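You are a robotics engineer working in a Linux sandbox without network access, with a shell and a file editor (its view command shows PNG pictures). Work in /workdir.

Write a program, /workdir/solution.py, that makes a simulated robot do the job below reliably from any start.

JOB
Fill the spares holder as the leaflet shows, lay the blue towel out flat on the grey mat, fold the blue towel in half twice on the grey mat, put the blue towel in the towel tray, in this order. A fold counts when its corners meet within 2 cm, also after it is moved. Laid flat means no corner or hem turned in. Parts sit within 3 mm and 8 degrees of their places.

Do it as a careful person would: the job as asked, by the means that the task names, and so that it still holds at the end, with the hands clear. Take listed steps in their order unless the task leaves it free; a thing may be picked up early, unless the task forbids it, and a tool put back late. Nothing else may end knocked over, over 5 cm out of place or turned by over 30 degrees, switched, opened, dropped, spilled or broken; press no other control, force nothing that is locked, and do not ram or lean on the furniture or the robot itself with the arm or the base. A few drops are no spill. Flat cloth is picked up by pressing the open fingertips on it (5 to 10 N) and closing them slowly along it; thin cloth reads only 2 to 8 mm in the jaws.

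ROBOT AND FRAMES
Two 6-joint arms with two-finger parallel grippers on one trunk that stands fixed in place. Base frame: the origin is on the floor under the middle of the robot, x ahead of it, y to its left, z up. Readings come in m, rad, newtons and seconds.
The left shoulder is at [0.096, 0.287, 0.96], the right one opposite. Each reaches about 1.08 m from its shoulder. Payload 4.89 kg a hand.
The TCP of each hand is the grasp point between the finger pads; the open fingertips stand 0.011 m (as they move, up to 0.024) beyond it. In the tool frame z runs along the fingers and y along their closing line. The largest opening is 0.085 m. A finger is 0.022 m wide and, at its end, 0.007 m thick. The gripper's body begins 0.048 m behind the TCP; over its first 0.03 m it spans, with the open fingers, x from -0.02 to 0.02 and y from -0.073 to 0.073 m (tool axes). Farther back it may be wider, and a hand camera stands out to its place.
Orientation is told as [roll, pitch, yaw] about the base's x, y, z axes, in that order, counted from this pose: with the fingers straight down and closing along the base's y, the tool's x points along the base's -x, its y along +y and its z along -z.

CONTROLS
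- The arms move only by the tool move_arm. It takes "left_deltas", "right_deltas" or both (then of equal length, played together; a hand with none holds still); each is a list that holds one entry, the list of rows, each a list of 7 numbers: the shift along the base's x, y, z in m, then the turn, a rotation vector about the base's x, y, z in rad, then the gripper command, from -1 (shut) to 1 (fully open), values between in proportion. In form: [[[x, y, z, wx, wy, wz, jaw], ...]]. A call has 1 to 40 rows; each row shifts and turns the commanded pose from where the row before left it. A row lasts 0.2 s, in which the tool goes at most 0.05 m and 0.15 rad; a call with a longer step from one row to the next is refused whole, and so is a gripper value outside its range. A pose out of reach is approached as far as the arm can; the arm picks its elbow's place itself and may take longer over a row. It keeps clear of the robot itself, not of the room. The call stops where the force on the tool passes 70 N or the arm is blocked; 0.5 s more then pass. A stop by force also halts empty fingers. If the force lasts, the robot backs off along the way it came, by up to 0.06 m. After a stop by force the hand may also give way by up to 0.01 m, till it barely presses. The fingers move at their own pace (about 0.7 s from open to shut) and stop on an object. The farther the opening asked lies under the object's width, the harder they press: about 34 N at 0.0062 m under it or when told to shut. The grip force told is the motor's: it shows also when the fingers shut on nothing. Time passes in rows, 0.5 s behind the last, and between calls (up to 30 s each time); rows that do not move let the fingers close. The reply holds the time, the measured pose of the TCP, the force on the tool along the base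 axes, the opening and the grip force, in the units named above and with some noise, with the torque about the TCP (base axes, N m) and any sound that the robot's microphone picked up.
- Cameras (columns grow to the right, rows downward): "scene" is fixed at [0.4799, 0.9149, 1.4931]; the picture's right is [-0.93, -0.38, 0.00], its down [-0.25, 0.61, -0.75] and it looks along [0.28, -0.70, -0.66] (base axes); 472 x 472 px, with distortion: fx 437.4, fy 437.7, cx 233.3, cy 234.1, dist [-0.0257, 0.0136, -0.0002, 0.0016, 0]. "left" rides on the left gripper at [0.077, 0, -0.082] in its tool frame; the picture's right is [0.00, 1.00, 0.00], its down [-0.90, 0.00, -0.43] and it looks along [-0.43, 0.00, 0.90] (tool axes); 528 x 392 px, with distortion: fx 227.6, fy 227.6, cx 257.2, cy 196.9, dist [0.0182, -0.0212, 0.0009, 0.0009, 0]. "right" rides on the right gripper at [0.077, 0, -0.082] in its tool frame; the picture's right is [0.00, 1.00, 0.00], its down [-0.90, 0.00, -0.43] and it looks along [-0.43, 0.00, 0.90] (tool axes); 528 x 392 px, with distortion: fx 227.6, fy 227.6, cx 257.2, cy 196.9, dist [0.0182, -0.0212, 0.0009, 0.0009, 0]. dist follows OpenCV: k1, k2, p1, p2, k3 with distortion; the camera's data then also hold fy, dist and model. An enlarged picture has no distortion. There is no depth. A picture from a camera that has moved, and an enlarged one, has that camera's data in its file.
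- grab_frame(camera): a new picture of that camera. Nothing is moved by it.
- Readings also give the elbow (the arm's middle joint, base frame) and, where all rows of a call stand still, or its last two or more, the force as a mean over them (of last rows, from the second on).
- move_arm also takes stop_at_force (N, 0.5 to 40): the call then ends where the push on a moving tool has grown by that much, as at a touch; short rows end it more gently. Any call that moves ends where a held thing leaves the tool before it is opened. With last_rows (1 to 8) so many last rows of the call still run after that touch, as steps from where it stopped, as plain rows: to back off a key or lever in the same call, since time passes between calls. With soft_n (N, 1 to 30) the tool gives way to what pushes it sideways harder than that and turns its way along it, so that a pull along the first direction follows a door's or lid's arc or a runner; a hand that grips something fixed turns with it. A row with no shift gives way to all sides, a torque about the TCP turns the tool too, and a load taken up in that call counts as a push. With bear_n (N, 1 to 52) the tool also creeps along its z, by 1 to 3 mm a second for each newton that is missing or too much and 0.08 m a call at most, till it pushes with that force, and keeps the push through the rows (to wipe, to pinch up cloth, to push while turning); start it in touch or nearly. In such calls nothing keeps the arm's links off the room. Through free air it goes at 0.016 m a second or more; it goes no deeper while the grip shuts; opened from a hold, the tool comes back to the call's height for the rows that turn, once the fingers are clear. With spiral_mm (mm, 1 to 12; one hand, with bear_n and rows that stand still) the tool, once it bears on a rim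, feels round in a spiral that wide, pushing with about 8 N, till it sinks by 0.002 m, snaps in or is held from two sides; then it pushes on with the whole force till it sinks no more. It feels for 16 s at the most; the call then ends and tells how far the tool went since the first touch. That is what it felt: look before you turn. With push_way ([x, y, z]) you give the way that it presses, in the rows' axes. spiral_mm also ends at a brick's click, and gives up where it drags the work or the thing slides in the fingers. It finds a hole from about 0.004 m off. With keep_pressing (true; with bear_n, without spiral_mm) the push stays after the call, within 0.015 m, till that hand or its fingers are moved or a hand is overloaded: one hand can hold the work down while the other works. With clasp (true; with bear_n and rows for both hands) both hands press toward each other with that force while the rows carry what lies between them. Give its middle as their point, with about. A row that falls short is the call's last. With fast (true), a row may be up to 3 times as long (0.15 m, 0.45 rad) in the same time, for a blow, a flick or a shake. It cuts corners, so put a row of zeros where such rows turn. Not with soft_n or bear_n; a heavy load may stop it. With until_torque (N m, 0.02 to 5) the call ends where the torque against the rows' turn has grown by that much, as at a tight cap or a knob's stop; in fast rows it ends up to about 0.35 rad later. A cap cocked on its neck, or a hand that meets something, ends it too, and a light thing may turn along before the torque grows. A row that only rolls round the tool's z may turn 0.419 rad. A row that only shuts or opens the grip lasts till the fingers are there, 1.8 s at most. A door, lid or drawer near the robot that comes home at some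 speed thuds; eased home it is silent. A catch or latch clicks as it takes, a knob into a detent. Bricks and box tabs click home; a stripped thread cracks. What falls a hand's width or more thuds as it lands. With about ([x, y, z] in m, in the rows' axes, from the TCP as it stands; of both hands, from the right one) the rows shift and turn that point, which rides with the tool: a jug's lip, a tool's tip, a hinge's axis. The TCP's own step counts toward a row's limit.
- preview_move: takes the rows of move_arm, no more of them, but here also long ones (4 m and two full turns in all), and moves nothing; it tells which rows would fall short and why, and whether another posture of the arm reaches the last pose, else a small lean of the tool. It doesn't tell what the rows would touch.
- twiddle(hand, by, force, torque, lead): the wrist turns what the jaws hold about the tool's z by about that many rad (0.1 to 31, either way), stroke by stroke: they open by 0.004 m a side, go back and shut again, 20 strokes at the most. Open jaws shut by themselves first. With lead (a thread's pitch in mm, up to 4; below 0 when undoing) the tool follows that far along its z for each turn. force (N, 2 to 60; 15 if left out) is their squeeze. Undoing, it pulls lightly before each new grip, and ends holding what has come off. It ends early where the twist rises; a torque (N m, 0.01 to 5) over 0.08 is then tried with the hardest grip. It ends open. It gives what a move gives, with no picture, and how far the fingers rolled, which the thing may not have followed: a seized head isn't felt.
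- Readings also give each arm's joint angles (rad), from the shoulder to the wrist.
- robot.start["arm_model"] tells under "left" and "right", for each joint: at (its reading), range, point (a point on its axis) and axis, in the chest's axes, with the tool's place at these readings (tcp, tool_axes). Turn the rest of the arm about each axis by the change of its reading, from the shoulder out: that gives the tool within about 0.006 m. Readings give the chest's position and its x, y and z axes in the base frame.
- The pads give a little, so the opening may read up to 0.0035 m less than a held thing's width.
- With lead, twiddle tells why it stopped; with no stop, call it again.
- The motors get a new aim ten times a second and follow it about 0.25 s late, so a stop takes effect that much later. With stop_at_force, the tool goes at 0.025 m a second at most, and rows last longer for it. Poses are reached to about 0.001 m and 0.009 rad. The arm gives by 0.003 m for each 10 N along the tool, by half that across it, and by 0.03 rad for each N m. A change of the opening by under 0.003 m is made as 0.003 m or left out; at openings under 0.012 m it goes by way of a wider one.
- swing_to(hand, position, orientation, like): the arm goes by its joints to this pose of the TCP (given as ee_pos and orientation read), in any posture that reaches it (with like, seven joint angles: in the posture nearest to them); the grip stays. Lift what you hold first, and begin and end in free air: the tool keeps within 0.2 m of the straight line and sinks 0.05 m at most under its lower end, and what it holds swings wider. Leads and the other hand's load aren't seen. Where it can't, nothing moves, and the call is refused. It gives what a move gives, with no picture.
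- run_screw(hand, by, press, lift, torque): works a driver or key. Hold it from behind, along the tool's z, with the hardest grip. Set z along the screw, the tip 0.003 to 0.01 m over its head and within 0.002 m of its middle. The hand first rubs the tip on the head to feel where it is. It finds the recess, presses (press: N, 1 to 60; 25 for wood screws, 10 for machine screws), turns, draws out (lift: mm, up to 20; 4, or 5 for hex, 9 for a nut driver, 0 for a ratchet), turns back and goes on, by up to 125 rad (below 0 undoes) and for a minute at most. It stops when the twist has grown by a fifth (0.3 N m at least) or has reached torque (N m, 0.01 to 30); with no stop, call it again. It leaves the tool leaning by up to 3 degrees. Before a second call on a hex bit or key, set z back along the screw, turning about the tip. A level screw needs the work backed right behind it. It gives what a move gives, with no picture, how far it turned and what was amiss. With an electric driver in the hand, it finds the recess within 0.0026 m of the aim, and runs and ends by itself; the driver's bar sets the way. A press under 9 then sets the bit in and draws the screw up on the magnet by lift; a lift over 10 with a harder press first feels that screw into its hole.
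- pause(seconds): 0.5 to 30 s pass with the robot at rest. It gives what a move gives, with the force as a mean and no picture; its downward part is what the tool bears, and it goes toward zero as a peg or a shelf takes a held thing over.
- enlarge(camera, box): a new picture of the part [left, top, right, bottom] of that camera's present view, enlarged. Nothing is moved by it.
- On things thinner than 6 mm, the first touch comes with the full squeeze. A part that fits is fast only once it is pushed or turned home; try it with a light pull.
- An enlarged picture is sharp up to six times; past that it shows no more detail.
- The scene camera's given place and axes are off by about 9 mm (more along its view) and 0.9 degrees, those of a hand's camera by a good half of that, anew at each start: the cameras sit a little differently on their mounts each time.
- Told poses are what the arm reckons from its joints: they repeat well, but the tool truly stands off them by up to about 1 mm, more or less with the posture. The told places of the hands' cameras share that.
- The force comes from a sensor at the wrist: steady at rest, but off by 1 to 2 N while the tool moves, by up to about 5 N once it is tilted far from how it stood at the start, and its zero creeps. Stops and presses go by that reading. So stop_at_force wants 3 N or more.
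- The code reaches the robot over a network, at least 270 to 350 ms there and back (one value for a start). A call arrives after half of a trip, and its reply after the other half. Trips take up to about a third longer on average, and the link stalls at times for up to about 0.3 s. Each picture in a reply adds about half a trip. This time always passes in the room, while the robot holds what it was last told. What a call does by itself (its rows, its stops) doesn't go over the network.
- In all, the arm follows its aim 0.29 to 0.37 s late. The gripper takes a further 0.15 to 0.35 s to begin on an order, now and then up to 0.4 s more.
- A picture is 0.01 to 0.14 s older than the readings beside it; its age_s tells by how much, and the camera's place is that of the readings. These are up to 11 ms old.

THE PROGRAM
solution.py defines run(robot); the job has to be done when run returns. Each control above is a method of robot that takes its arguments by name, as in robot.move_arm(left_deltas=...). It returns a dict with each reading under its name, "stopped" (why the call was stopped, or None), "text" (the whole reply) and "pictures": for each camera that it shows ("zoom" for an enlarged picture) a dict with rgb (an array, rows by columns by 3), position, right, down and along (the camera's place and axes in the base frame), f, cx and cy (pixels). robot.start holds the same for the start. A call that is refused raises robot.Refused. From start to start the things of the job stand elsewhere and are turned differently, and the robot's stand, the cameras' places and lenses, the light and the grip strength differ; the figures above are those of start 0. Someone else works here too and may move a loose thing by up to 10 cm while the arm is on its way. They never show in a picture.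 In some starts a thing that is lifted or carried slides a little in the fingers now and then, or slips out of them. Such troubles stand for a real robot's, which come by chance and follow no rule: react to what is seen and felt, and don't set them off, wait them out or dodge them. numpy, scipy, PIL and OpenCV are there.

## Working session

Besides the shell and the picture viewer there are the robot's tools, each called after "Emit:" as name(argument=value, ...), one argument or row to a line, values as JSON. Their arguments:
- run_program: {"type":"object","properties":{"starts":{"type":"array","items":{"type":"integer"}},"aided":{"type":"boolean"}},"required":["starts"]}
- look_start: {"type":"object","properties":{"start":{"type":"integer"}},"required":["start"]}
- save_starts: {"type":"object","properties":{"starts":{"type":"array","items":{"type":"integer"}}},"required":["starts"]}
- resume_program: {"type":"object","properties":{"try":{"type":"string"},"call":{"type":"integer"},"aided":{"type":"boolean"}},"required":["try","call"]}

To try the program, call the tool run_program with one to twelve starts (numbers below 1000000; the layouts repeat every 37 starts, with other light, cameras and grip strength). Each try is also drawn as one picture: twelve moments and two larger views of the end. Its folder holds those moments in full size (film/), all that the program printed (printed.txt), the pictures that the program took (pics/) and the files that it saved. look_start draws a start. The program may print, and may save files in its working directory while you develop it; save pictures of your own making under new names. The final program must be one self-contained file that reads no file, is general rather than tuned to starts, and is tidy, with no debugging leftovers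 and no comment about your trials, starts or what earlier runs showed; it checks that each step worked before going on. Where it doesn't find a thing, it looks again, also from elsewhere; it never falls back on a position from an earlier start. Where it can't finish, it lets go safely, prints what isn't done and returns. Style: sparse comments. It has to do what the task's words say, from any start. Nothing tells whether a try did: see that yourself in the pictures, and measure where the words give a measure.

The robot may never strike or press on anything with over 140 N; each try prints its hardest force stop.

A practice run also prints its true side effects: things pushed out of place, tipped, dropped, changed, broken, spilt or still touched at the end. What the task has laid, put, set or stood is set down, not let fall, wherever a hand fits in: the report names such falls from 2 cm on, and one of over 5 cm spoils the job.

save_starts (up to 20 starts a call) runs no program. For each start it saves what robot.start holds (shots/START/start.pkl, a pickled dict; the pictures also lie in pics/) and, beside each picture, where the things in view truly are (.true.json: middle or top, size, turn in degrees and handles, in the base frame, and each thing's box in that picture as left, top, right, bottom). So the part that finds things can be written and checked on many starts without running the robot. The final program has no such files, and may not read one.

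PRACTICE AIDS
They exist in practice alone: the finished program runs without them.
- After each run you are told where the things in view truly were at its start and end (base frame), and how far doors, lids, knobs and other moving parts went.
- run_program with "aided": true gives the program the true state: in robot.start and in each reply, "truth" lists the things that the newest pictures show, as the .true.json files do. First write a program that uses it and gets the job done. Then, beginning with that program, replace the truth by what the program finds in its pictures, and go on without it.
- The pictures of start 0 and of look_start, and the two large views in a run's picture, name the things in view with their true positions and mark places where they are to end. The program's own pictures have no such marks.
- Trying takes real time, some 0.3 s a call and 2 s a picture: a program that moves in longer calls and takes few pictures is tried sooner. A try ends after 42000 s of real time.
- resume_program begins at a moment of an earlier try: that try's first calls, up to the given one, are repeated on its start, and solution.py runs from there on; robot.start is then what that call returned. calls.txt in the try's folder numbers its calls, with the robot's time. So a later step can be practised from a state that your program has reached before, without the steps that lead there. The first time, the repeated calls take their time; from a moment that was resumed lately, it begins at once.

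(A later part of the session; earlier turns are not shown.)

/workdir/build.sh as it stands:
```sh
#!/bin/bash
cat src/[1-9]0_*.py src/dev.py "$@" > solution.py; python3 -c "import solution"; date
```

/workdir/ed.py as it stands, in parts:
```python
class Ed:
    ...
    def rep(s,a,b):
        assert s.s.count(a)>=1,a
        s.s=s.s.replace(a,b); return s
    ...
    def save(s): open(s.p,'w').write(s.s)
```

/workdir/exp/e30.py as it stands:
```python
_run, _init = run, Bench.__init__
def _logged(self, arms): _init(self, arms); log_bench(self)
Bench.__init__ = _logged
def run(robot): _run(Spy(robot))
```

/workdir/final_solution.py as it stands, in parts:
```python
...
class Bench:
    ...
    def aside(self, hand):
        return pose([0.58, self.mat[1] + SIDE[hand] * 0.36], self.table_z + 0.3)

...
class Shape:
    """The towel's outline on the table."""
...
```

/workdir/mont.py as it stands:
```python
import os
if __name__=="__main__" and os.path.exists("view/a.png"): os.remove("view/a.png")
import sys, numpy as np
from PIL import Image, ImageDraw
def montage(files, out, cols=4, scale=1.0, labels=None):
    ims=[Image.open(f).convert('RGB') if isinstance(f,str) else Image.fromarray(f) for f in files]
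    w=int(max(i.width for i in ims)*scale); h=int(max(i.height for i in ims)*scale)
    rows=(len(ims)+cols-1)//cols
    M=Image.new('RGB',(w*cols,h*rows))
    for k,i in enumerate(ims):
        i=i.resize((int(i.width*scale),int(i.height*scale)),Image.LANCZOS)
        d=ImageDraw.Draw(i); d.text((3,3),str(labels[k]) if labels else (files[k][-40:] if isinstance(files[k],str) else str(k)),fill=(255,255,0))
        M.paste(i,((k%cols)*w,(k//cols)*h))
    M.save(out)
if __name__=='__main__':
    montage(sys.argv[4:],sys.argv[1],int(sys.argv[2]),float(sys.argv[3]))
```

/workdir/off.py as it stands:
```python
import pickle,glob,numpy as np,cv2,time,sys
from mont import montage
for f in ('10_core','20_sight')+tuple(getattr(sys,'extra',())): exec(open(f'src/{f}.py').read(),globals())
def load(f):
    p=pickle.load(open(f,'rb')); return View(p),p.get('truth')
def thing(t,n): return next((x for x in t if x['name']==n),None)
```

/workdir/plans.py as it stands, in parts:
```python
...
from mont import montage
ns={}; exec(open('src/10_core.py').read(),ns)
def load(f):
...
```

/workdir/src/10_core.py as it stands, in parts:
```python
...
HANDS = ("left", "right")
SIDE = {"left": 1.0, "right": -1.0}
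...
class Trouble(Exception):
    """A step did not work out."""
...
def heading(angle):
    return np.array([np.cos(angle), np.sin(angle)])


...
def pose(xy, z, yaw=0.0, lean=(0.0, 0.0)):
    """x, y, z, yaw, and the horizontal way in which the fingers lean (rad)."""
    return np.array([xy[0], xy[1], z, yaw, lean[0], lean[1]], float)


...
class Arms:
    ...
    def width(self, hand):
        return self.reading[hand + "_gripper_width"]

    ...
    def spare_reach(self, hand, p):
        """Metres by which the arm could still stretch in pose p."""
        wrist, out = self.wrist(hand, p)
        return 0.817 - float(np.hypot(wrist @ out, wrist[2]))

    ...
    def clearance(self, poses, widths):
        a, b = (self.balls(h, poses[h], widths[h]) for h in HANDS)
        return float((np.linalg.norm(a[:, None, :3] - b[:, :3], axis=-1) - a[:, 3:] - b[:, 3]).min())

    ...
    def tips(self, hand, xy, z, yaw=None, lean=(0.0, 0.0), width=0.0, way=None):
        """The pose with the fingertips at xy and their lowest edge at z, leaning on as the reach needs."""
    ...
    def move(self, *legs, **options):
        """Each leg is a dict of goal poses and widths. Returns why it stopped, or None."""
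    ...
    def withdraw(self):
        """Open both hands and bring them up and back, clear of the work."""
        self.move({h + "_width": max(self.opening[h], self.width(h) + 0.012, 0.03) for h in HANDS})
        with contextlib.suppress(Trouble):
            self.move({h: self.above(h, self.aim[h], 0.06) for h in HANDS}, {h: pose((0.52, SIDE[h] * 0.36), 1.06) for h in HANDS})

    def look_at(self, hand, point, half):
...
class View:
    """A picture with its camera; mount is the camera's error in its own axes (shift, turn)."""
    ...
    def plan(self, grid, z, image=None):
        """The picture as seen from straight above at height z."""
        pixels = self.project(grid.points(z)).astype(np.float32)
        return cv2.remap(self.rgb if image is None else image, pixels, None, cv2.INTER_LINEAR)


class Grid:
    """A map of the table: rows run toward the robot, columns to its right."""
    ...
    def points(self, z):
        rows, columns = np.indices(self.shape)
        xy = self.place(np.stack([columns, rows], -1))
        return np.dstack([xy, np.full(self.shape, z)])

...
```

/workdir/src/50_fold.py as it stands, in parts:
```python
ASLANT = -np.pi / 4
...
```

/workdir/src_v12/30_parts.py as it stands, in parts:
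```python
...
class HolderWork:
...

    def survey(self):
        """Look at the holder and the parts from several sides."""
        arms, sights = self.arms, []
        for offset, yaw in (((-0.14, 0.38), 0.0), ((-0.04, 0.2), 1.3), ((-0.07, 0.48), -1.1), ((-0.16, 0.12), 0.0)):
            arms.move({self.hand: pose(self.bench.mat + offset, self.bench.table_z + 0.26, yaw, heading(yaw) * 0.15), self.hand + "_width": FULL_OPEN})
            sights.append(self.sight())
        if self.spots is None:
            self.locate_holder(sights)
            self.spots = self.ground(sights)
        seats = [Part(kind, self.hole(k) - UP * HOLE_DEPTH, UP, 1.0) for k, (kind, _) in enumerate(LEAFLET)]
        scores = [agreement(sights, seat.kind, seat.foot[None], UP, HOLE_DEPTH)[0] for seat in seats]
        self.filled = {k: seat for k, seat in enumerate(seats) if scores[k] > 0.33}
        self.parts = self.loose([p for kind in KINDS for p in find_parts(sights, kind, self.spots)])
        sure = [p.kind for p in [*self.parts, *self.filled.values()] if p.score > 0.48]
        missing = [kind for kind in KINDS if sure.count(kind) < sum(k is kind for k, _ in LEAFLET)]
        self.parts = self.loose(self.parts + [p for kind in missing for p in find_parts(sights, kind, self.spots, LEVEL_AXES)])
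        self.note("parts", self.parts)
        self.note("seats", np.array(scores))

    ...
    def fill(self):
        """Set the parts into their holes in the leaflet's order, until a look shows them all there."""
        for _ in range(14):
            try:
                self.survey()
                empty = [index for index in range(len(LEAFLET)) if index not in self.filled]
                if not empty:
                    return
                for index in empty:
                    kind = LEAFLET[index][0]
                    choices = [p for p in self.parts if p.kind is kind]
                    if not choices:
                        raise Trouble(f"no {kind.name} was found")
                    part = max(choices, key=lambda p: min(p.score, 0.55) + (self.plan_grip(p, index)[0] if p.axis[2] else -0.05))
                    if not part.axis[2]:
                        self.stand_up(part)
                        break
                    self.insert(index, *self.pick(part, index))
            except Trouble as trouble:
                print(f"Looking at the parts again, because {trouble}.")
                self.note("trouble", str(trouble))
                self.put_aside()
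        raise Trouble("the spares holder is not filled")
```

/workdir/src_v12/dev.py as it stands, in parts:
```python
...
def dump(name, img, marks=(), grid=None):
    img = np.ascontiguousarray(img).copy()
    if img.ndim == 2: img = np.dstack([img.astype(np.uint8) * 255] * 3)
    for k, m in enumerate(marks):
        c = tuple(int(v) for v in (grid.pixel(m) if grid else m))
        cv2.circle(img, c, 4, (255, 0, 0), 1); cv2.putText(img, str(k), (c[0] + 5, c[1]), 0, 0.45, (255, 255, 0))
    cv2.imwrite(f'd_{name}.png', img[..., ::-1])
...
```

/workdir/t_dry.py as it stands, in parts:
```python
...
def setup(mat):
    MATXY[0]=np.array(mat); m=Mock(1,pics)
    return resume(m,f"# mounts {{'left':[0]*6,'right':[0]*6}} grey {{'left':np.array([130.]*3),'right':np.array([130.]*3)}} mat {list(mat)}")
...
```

View /workdir/runs/043_start67/film.png

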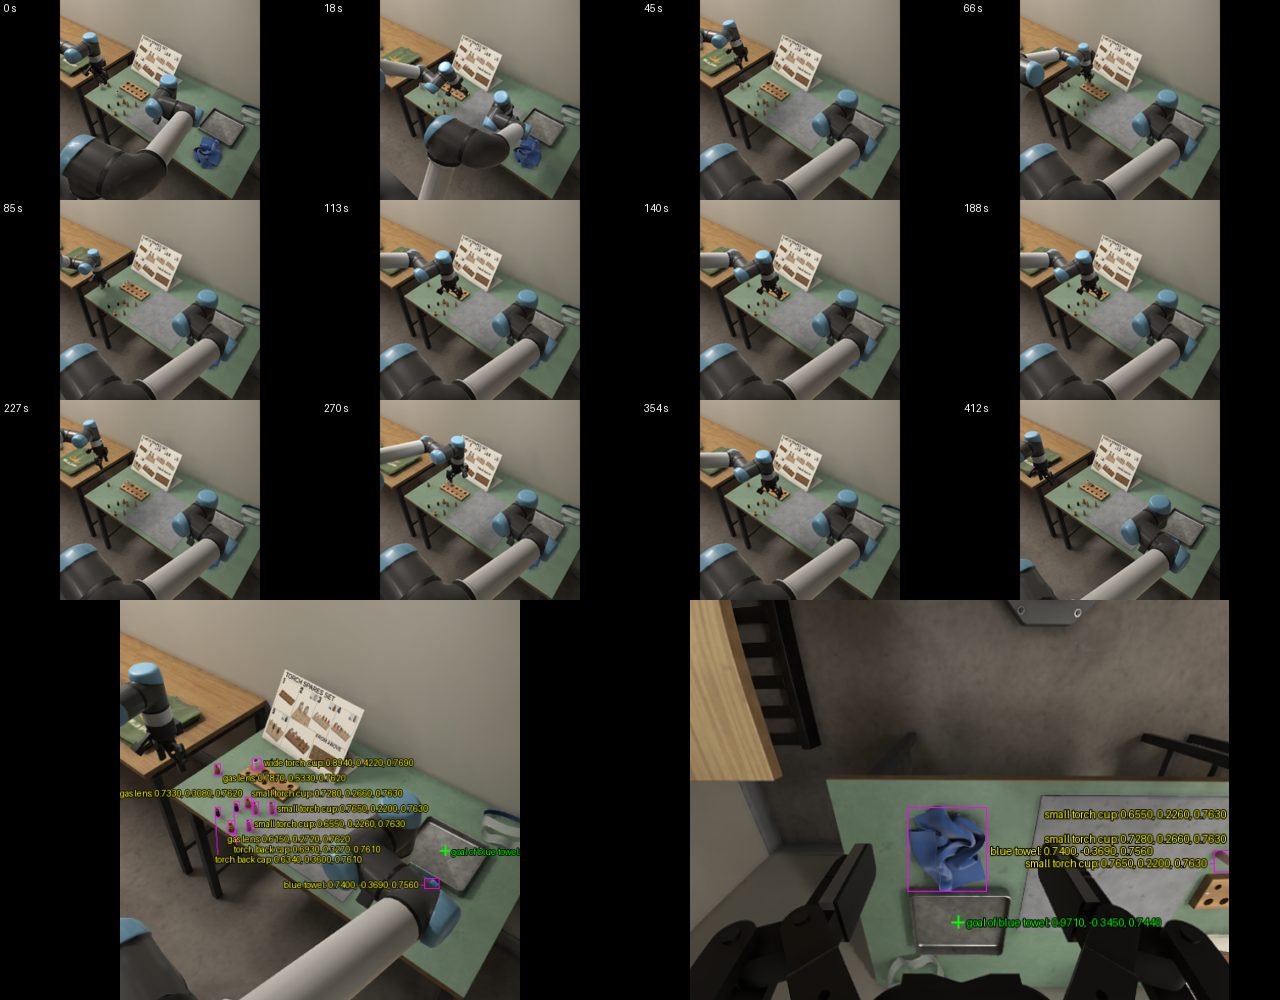

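View /workdir/runs/043_start69/film.png

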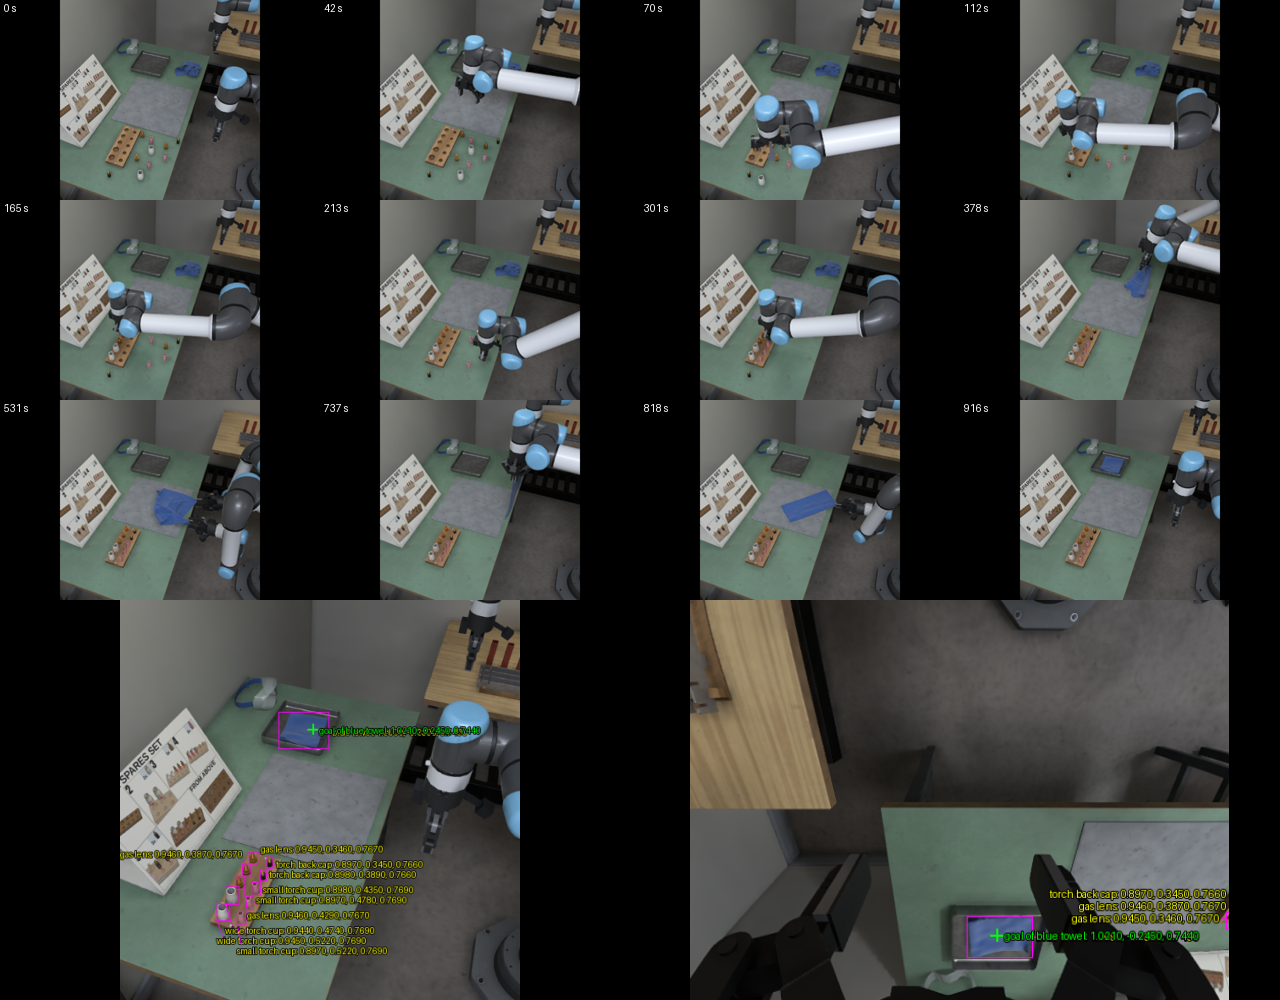

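```bash
cd /workdir; sed -n 26,46p runs/043_start67/calls.txt | cut -c1-250; ls runs/043_start67/pics | grep png | tr '\n' ' '; grep -l "slipped from the fingers" runs/*/printed.txt | wc -l; grep -h "slipped from the fingers" runs/*/printed.txt | sort | uniq -c; grep -l "slipped from the fingers" runs/*/printed.txt
```

```text
26 48.3 s move_arm
27 48.6 s enlarge
28 54.7 s move_arm
29 55.0 s enlarge
30 57.2 s move_arm
31 59.7 s move_arm
32 61.5 s move_arm
33 64.0 s move_arm
34 64.3 s enlarge
35 66.2 s move_arm
36 74.2 s move_arm
37 76.5 s move_arm
38 79.4 s move_arm
39 79.7 s enlarge
40 81.9 s move_arm
41 84.5 s move_arm
42 86.1 s move_arm
43 88.0 s move_arm
44 89.8 s move_arm
45 91.7 s move_arm
46 92.0 s enlarge
000_left.png 000_right.png 000_scene.png 002_left.png 003_right.png 010_left.png 011_right.png 014_left.png 015_right.png 017_left.png 018_right.png 021_left.png 022_right.png 026_zoom.png 029_zoom.png 032_zoom.png 034_zoom.png 037_zoom.png 043_zoom.png 051_zoom.png 060_zoom.png 063_zoom.png 066_zoom.png 068_zoom.png 072_zoom.png 075_zoom.png 077_zoom.png 080_zoom.png 084_zoom.png 086_zoom.png 089_zoom.png 091_zoom.png 095_zoom.png 097_zoom.png 100_zoom.png 102_zoom.png 106_zoom.png 108_zoom.png 111_zoom.png 113_zoom.png 117_zoom.png 119_zoom.png 122_zoom.png 124_zoom.png 128_zoom.png 130_zoom.png 132_zoom.png 135_zoom.png 138_zoom.png 141_zoom.png 143_zoom.png 145_zoom.png 149_zoom.png 151_zoom.png 153_zoom.png 155_zoom.png 159_zoom.png 161_zoom.png 163_zoom.png 165_zoom.png 169_zoom.png 171_zoom.png 173_zoom.png 175_zoom.png 179_zoom.png 181_zoom.png 183_zoom.png 185_zoom.png 188_zoom.png 191_zoom.png 193_zoom.png 195_zoom.png 197_zoom.png 17
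      1 Looking at the parts again, because the gas lens slipped from the fingers.
      1 Looking at the parts again, because the wide cup slipped from the fingers.
      3 holder: the back cap slipped from the fingers
     13 holder: the gas lens slipped from the fingers
      1 holder: the wide cup slipped from the fingers
runs/020_start18/printed.txt
runs/026_start1/printed.txt
runs/027_start1/printed.txt
runs/027_start17/printed.txt
runs/028_start18/printed.txt
runs/029_start2/printed.txt
runs/030_start2/printed.txt
runs/030_start5/printed.txt
runs/031_start2/printed.txt
runs/031_start5/printed.txt
runs/032_start11/printed.txt
runs/032_start12/printed.txt
runs/034_start35/printed.txt
runs/035_start44/printed.txt
runs/035_start51/printed.txt
runs/043_start67/printed.txt
runs/043_start72/printed.txt
```

```bash
cd /workdir && python3 - <<'E'
import cv2,numpy as np
from mont import montage
fs=['051','060','063','066','068','077']
montage([cv2.resize(cv2.imread(f'runs/043_start67/pics/{f}_zoom.png')[...,::-1],(528,392)) for f in fs],'view/a.png',3,1.0,fs)
E
cat > flat.py <<'E'
"""flat.py RUN -> last full-share survey picture, fold 1, fold 2 and tray per start from pics/"""
import sys; sys.extra=("30_parts","40_cloth")
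from off import *
import json,os
out=[]
for d in sorted(glob.glob(f'runs/{sys.argv[1]}_start*'),key=lambda d:int(d.split('start')[1])):
    best=None
    for f in sorted(glob.glob(d+'/pics/*_right.png'))[6:]:
        j=json.load(open(f[:-3]+'json')); j['rgb']=cv2.imread(f)[...,::-1].copy(); j.setdefault('f',j.get('fx'))
        v=View(j); g=Grid((0.85,0),np.array([.3,.4]),.001)
        try: s=Shape(v.plan(g,.746),g)
        except Trouble: continue
        if s.share>.9: best=(f,s,v)
    if best:
        f,s,v=best; im=v.plan(Grid(s.middle,.22,.001),.746)
        out.append((np.clip((im.astype(float)-20)*1.6,0,255).astype(np.uint8),d.split('start')[1]+' '+os.path.basename(f)[:3]+' %.2f'%s.share))
montage([o[0] for o in out],'view/b.png',4,0.85,[o[1] for o in out])
E
python3 flat.py 043
```

```text
(no output)
```

View /workdir/view/a.png

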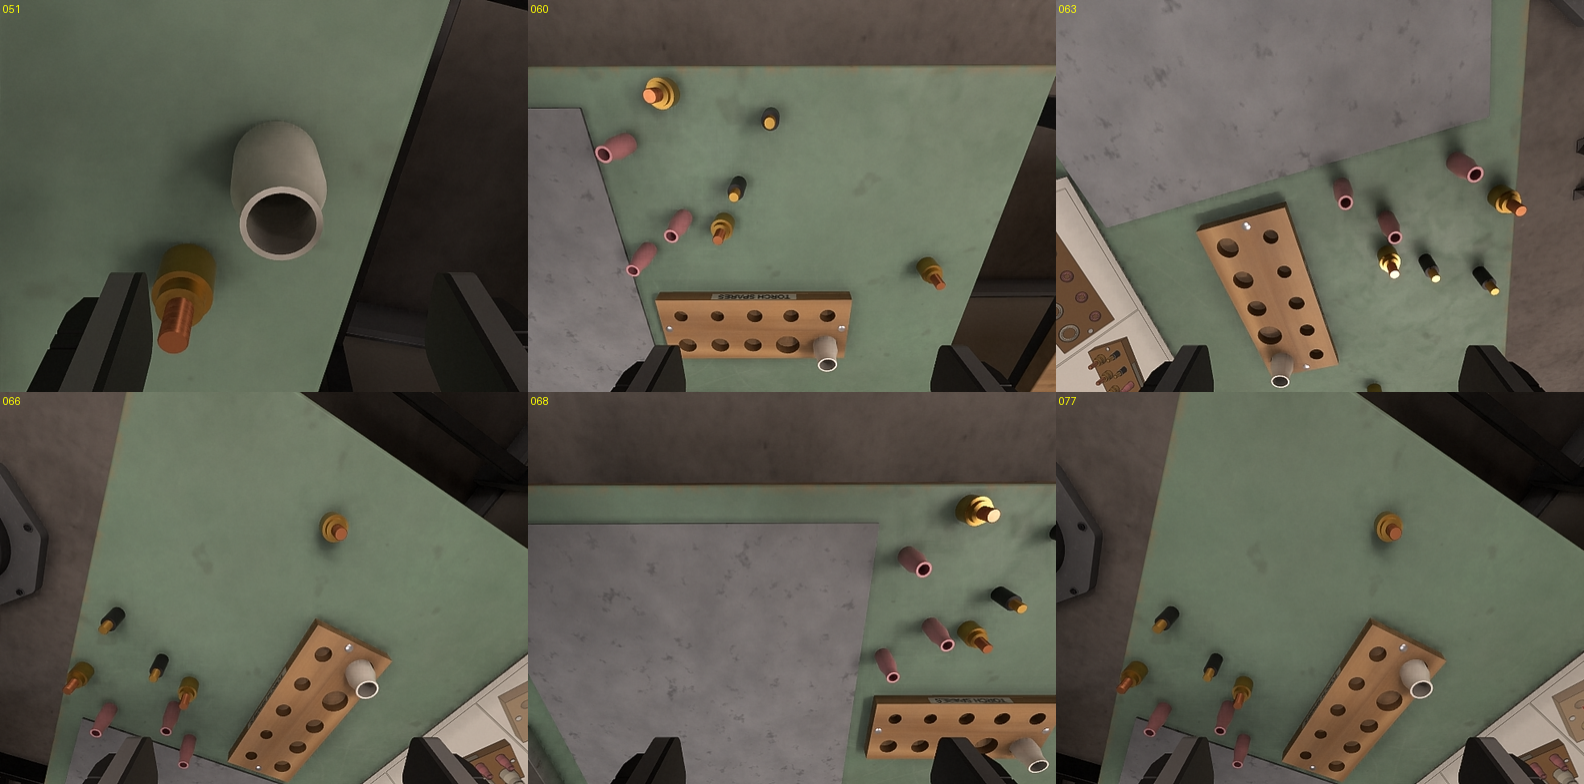

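View /workdir/view/b.png

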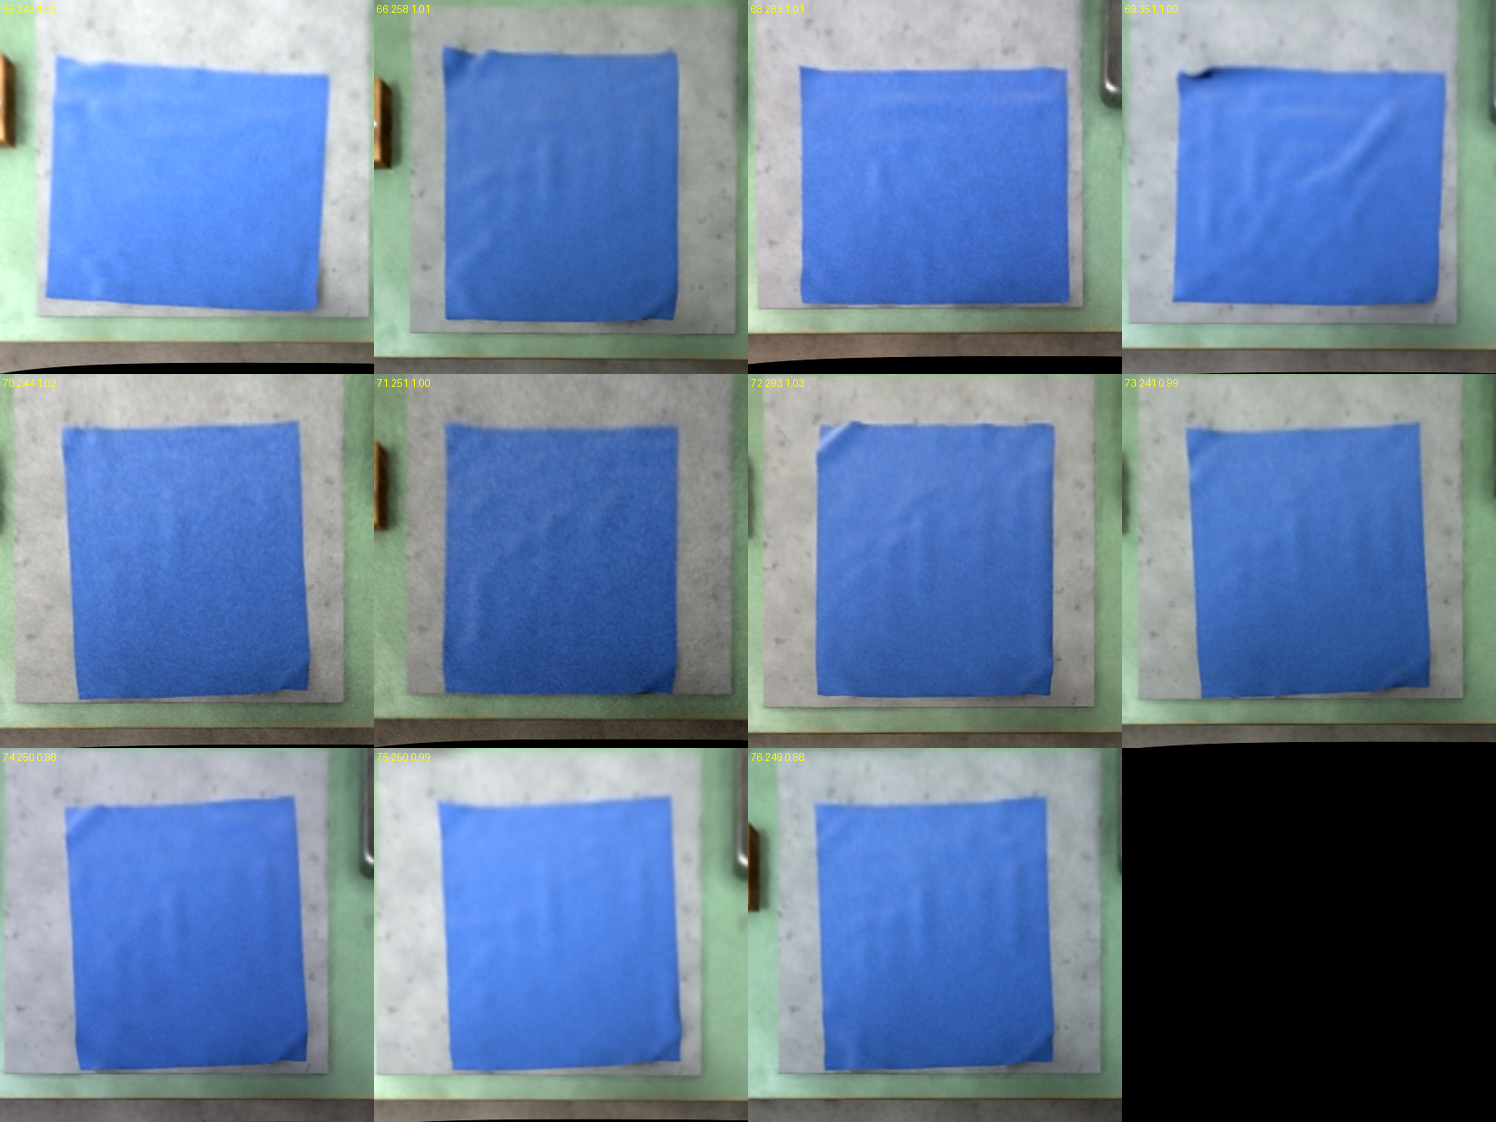

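```bash
cd /workdir && python3 - <<'E'
from ed import Ed
Ed('src/30_parts.py').rep('''    def survey(self):
        """Look at the holder and the parts from several sides."""
        arms, sights = self.arms, []
''','''    def survey(self, searches):
        """Look at the holder and the parts from several sides; from other places after each search in vain."""
        arms, sights = self.arms, []
        origin = self.bench.mat + min(searches, 1) * 0.05 * heading(2.4 * searches)
''').rep("pose(self.bench.mat + offset, self.bench.table_z + 0.26","pose(origin + offset, self.bench.table_z + 0.26")\
.rep('''        for _ in range(14):
            try:
                self.survey()
''','''        searches = 0
        for _ in range(14):
            try:
                self.survey(searches)
''').rep('''                        raise Trouble(f"no {kind.name} was found")
''','''                        searches += 1
                        raise Trouble(f"no {kind.name} was found")
                    searches = 0
''').save()
Ed('src/10_core.py').rep('''        self.move({h + "_width": max(self.opening[h], self.width(h) + 0.012, 0.03) for h in HANDS})
        with contextlib.suppress(Trouble):
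''','''        with contextlib.suppress(Trouble):
            self.move({h + "_width": max(self.opening[h], self.width(h) + 0.012, 0.03) for h in HANDS})
''').save()
E
awk 'length>140{print FILENAME":"FNR": "$0}' src/[1-9]0_*.py
```

```text
src/10_core.py:152:         arm = [*(elbow - k * aside for k in (0.08, 0.16)), *np.linspace(elbow, wrist + 0.127 * aside, 7), *(wrist + k * aside for k in (-0.02, 0.05, 0.15))]
src/20_sight.py:132:             arms.move({**{h: pose((x, SIDE[h] * y), self.table_z + 0.34, 0, (lean, 0)) for h in HANDS}, **{h + "_width": FULL_OPEN for h in HANDS}})
src/20_sight.py:170:         self.grey = {h: np.median(view.plan(grid, self.mat_z)[clear_of_fingers(view, grid.points(self.mat_z))], 0) for h, view in self.first_shots}
src/30_parts.py:87:         side_on = np.clip(2.5 * np.linalg.norm(np.cross(axis, self.view.place - feet), axis=1) / np.linalg.norm(self.view.place - feet, axis=1), 0, 1)
src/30_parts.py:191:         wood = np.min([np.where(clear_of_fingers(s.view, self.grid.points(self.top)), s.view.plan(self.grid, self.top, 1 - s.maps["table"] - s.maps["mat"]), 1)
src/30_parts.py:226:             arms.move({self.hand: pose(origin + offset, self.bench.table_z + 0.26, yaw, heading(yaw) * 0.15), self.hand + "_width": FULL_OPEN})
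src/30_parts.py:301:         return arms.move({hand: up, "step": 0.025}, {hand: goal, hand + "_width": arms.opening[hand] if width is None else width, "step": 0.04})
src/40_cloth.py:256:         arms.move({**{h: self.touching(h, xy, self.bench.floor(xy) + 0.004, arms.aim[h][3], 0.0) for h, xy in spots.items()}, "step": 0.007})
src/40_cloth.py:263:         arms.move(opened(0.013), {**opened(width + 0.005), "gently": True, "rows": 5}, {**opened(width + 0.005, 0.008), "rows": 3}, bear_n=6)
src/40_cloth.py:299:         arms.move({hand: shifted(arms.aim[hand], way * (length - 0.006) / 2, sink), width: length + 0.007, "gently": True, "rows": 9}, bear_n=5)
src/40_cloth.py:307:             p = pose((self.bench.edge, places[hand]), self.table_z + 0.002 + dz, -SIDE[hand] * (np.pi / 2 + toe_in), lean * heading(-SIDE[hand] * toe_in))
src/40_cloth.py:313:         leans = {h: next((k for k in np.arange(1.45, 1, -0.02) if arms.spare_bend(h, level(h, k, 0.04, 0.056)) > 0.05), 1.0) for h in places}
src/40_cloth.py:499:                                np.array([self.bench.edge - OVERHANG + 0.046, self.mat[1] + self.lane + SIDE[h] * (half - 0.023)])) for h, xy in near.items()})
src/40_cloth.py:508:         self.carry({h: arms.tips(h, fingertips(arms.aim[h])[:2] + [0.01, 0], self.mat_z + 0.035, yaw, (0.3, 0)) for h, yaw in zip(HANDS, yaws)})
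src/40_cloth.py:514:         arms.move({**{h: arms.tips(h, ends[h], self.mat_z + 0.6 * low) for h in HANDS}, "step": 0.01}, {h: arms.tips(h, ends[h], self.mat_z + 0.1) for h in HANDS})
src/40_cloth.py:521:         arms.move({**{h: arms.tips(h, corners["far", h], self.mat_z + 0.12, -SIDE[h] * np.pi / 2) for h in HANDS}, **{h + "_width": 0.07 for h in HANDS}})
src/50_fold.py:37:                    *({h: arms.tips(h, middle - part * run * way + SIDE[h] * across(heading(part * ASLANT)) * span / 2, high, part * ASLANT - SIDE[h] * np.pi / 2)
src/50_fold.py:122:         path = ((start + 0.06 * unit(bend - start), 0.05, 0.3), (bend, 0.075, 0.8), (goal - 0.12 * way, 0.065, 1), (goal - 0.03 * way, 0.03, 1), (goal, 0.02, 1))
src/50_fold.py:123:         self.carry(*({"right": arms.tips("right", xy, self.table_z + height, yaw - part * ASLANT), "step": 0.025} for xy, height, part in path))
```

```bash
cd /workdir && python3 final.py && cp final_solution.py /tmp/before.py && python3 - <<'E'
from ed import Ed
N=lambda k:"\n"+" "*k
Ed('src/10_core.py').rep("0.127 * aside, 7), *(wrist","0.127 * aside, 7),"+N(15)+"*(wrist").save()
Ed('src/20_sight.py').rep('''(lean, 0)) for h in HANDS}, **{h''','''(lean, 0)) for h in HANDS},'''+N(23)+'''**{h''').rep("], 0) for h, view in self.first_shots}","], 0)"+N(21)+"for h, view in self.first_shots}").save()
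Ed('src/30_parts.py').rep("axis=1) / np.linalg.norm(self.view.place - feet","axis=1)"+N(26)+"/ np.linalg.norm(self.view.place - feet")\
.rep("self.grid.points(self.top)), s.view.plan","self.grid.points(self.top)),"+N(32)+"s.view.plan")\
.rep('''* 0.15), self.hand + "_width"''','''* 0.15),'''+N(23)+'''self.hand + "_width"''')\
.rep('''"step": 0.025}, {hand: goal,''','''"step": 0.025},'''+N(25)+'''{hand: goal,''').save()
Ed('src/40_cloth.py').rep('''for h, xy in spots.items()}, "step": 0.007})''','''for h, xy in spots.items()},'''+N(19)+'''"step": 0.007})''')\
.rep('''"rows": 5}, {**opened''','''"rows": 5},'''+N(18)+'''{**opened''')\
.rep('''width: length + 0.007, "gently"''','''width: length + 0.007,'''+N(19)+'''"gently"''')\
.rep("0.002 + dz, -SIDE[hand]","0.002 + dz,"+N(21)+"-SIDE[hand]")\
.rep("> 0.05), 1.0) for h in places}","> 0.05), 1.0)"+N(17)+"for h in places}")\
.rep("(half - 0.023)])) for h, xy","(half - 0.023)]))"+N(27)+"for h, xy")\
.rep("(0.3, 0)) for h, yaw in zip","(0.3, 0))"+N(20)+"for h, yaw in zip")\
.rep('''"step": 0.01}, {h: arms.tips(h, ends''','''"step": 0.01},'''+N(18)+'''{h: arms.tips(h, ends''')\
.rep('''np.pi / 2) for h in HANDS}, **{h''','''np.pi / 2) for h in HANDS},'''+N(19)+'''**{h''').save()
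Ed('src/50_fold.py').rep('''span / 2, high, part * ASLANT - SIDE[h] * np.pi / 2)
                      for h in HANDS} for part''','''span / 2, high,'''+N(35)+'''part * ASLANT - SIDE[h] * np.pi / 2) for h in HANDS} for part''')\
.rep("(bend, 0.075, 0.8), (goal","(bend, 0.075, 0.8),"+N(16)+"(goal").rep('''"step": 0.025} for xy, height''','''"step": 0.025}'''+N(21)+'''for xy, height''').save()
E
python3 final.py && python3 -c "
import ast
print(ast.dump(ast.parse(open('/tmp/before.py').read()))==ast.dump(ast.parse(open('final_solution.py').read())))" && cp final_solution.py solution.py && cat > t_sv.py <<'E'
from t_dry import *
for mat in ((0.871,-0.1),(0.871,0.1),(0.821,-0.1),(0.821,0.1)):
    A,B=setup(mat); A.move({h:B.aside(h) for h in HANDS}); r=[];c=[]
    for k in range(14):
        o=B.mat+min(k,1)*.05*heading(2.4*k)
        for offset, yaw in (((-0.14, 0.38), 0.0), ((-0.04, 0.2), 1.3), ((-0.07, 0.48), -1.1), ((-0.16, 0.12), 0.0)):
            p=pose(o+offset,B.table_z+.26,yaw,heading(yaw)*.15); A.move({'left':p}); r.append(A.spare_reach('left',p)); c.append(A.clearance(A.aim,A.opening))
    print(mat,min(r),min(c))
E
python3 t_sv.py; python3 - <<'E'
import json,glob
for s in (0,30):
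    for f in glob.glob(f'/workdir/shots/{s}/pics/*scene.true.json'):
        t=json.load(open(f)); t=t if isinstance(t,list) else t.get('things',t)
        print(s,sorted({x['name'] for x in t}))
E
```

```text
1667 lines, longest 163
1685 lines, longest 140
True
0 ['blue towel', 'gas lens', 'grey mat', 'small torch cup', 'torch back cap', 'towel tray', 'wide torch cup']
30 ['blue towel', 'gas lens', 'grey mat', 'small torch cup', 'torch back cap', 'towel tray', 'wide torch cup']Traceback (most recent call last):
  File "/workdir/t_sv.py", line 3, in <module>
    A,B=setup(mat); A.move({h:B.aside(h) for h in HANDS}); r=[];c=[]
        ~~~~~^^^^^
  File "/workdir/t_dry.py", line 24, in setup
    return resume(m,f"# mounts {{'left':[0]*6,'right':[0]*6}} grey {{'left':np.array([130.]*3),'right':np.array([130.]*3)}} mat {list(mat)}")
           ^^^^^^
NameError: name 'resume' is not defined
```

```bash
cd /workdir && ./build.sh exp/e30.py && python3 t_sv.py; cp final_solution.py solution.py && cp -r src src_v13; grep -c "note\|Spy\|truth" solution.py
```

```text
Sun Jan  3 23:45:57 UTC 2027
(0.871, -0.1) -0.011132262692377104 0.2991910085605632
(0.871, 0.1) 0.04958545674890713 0.2991910085605632
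(0.821, -0.1) 0.031394043050175346 0.28817731676014624
(0.821, 0.1) 0.09565713842017542 0.2881773167601463
1
```

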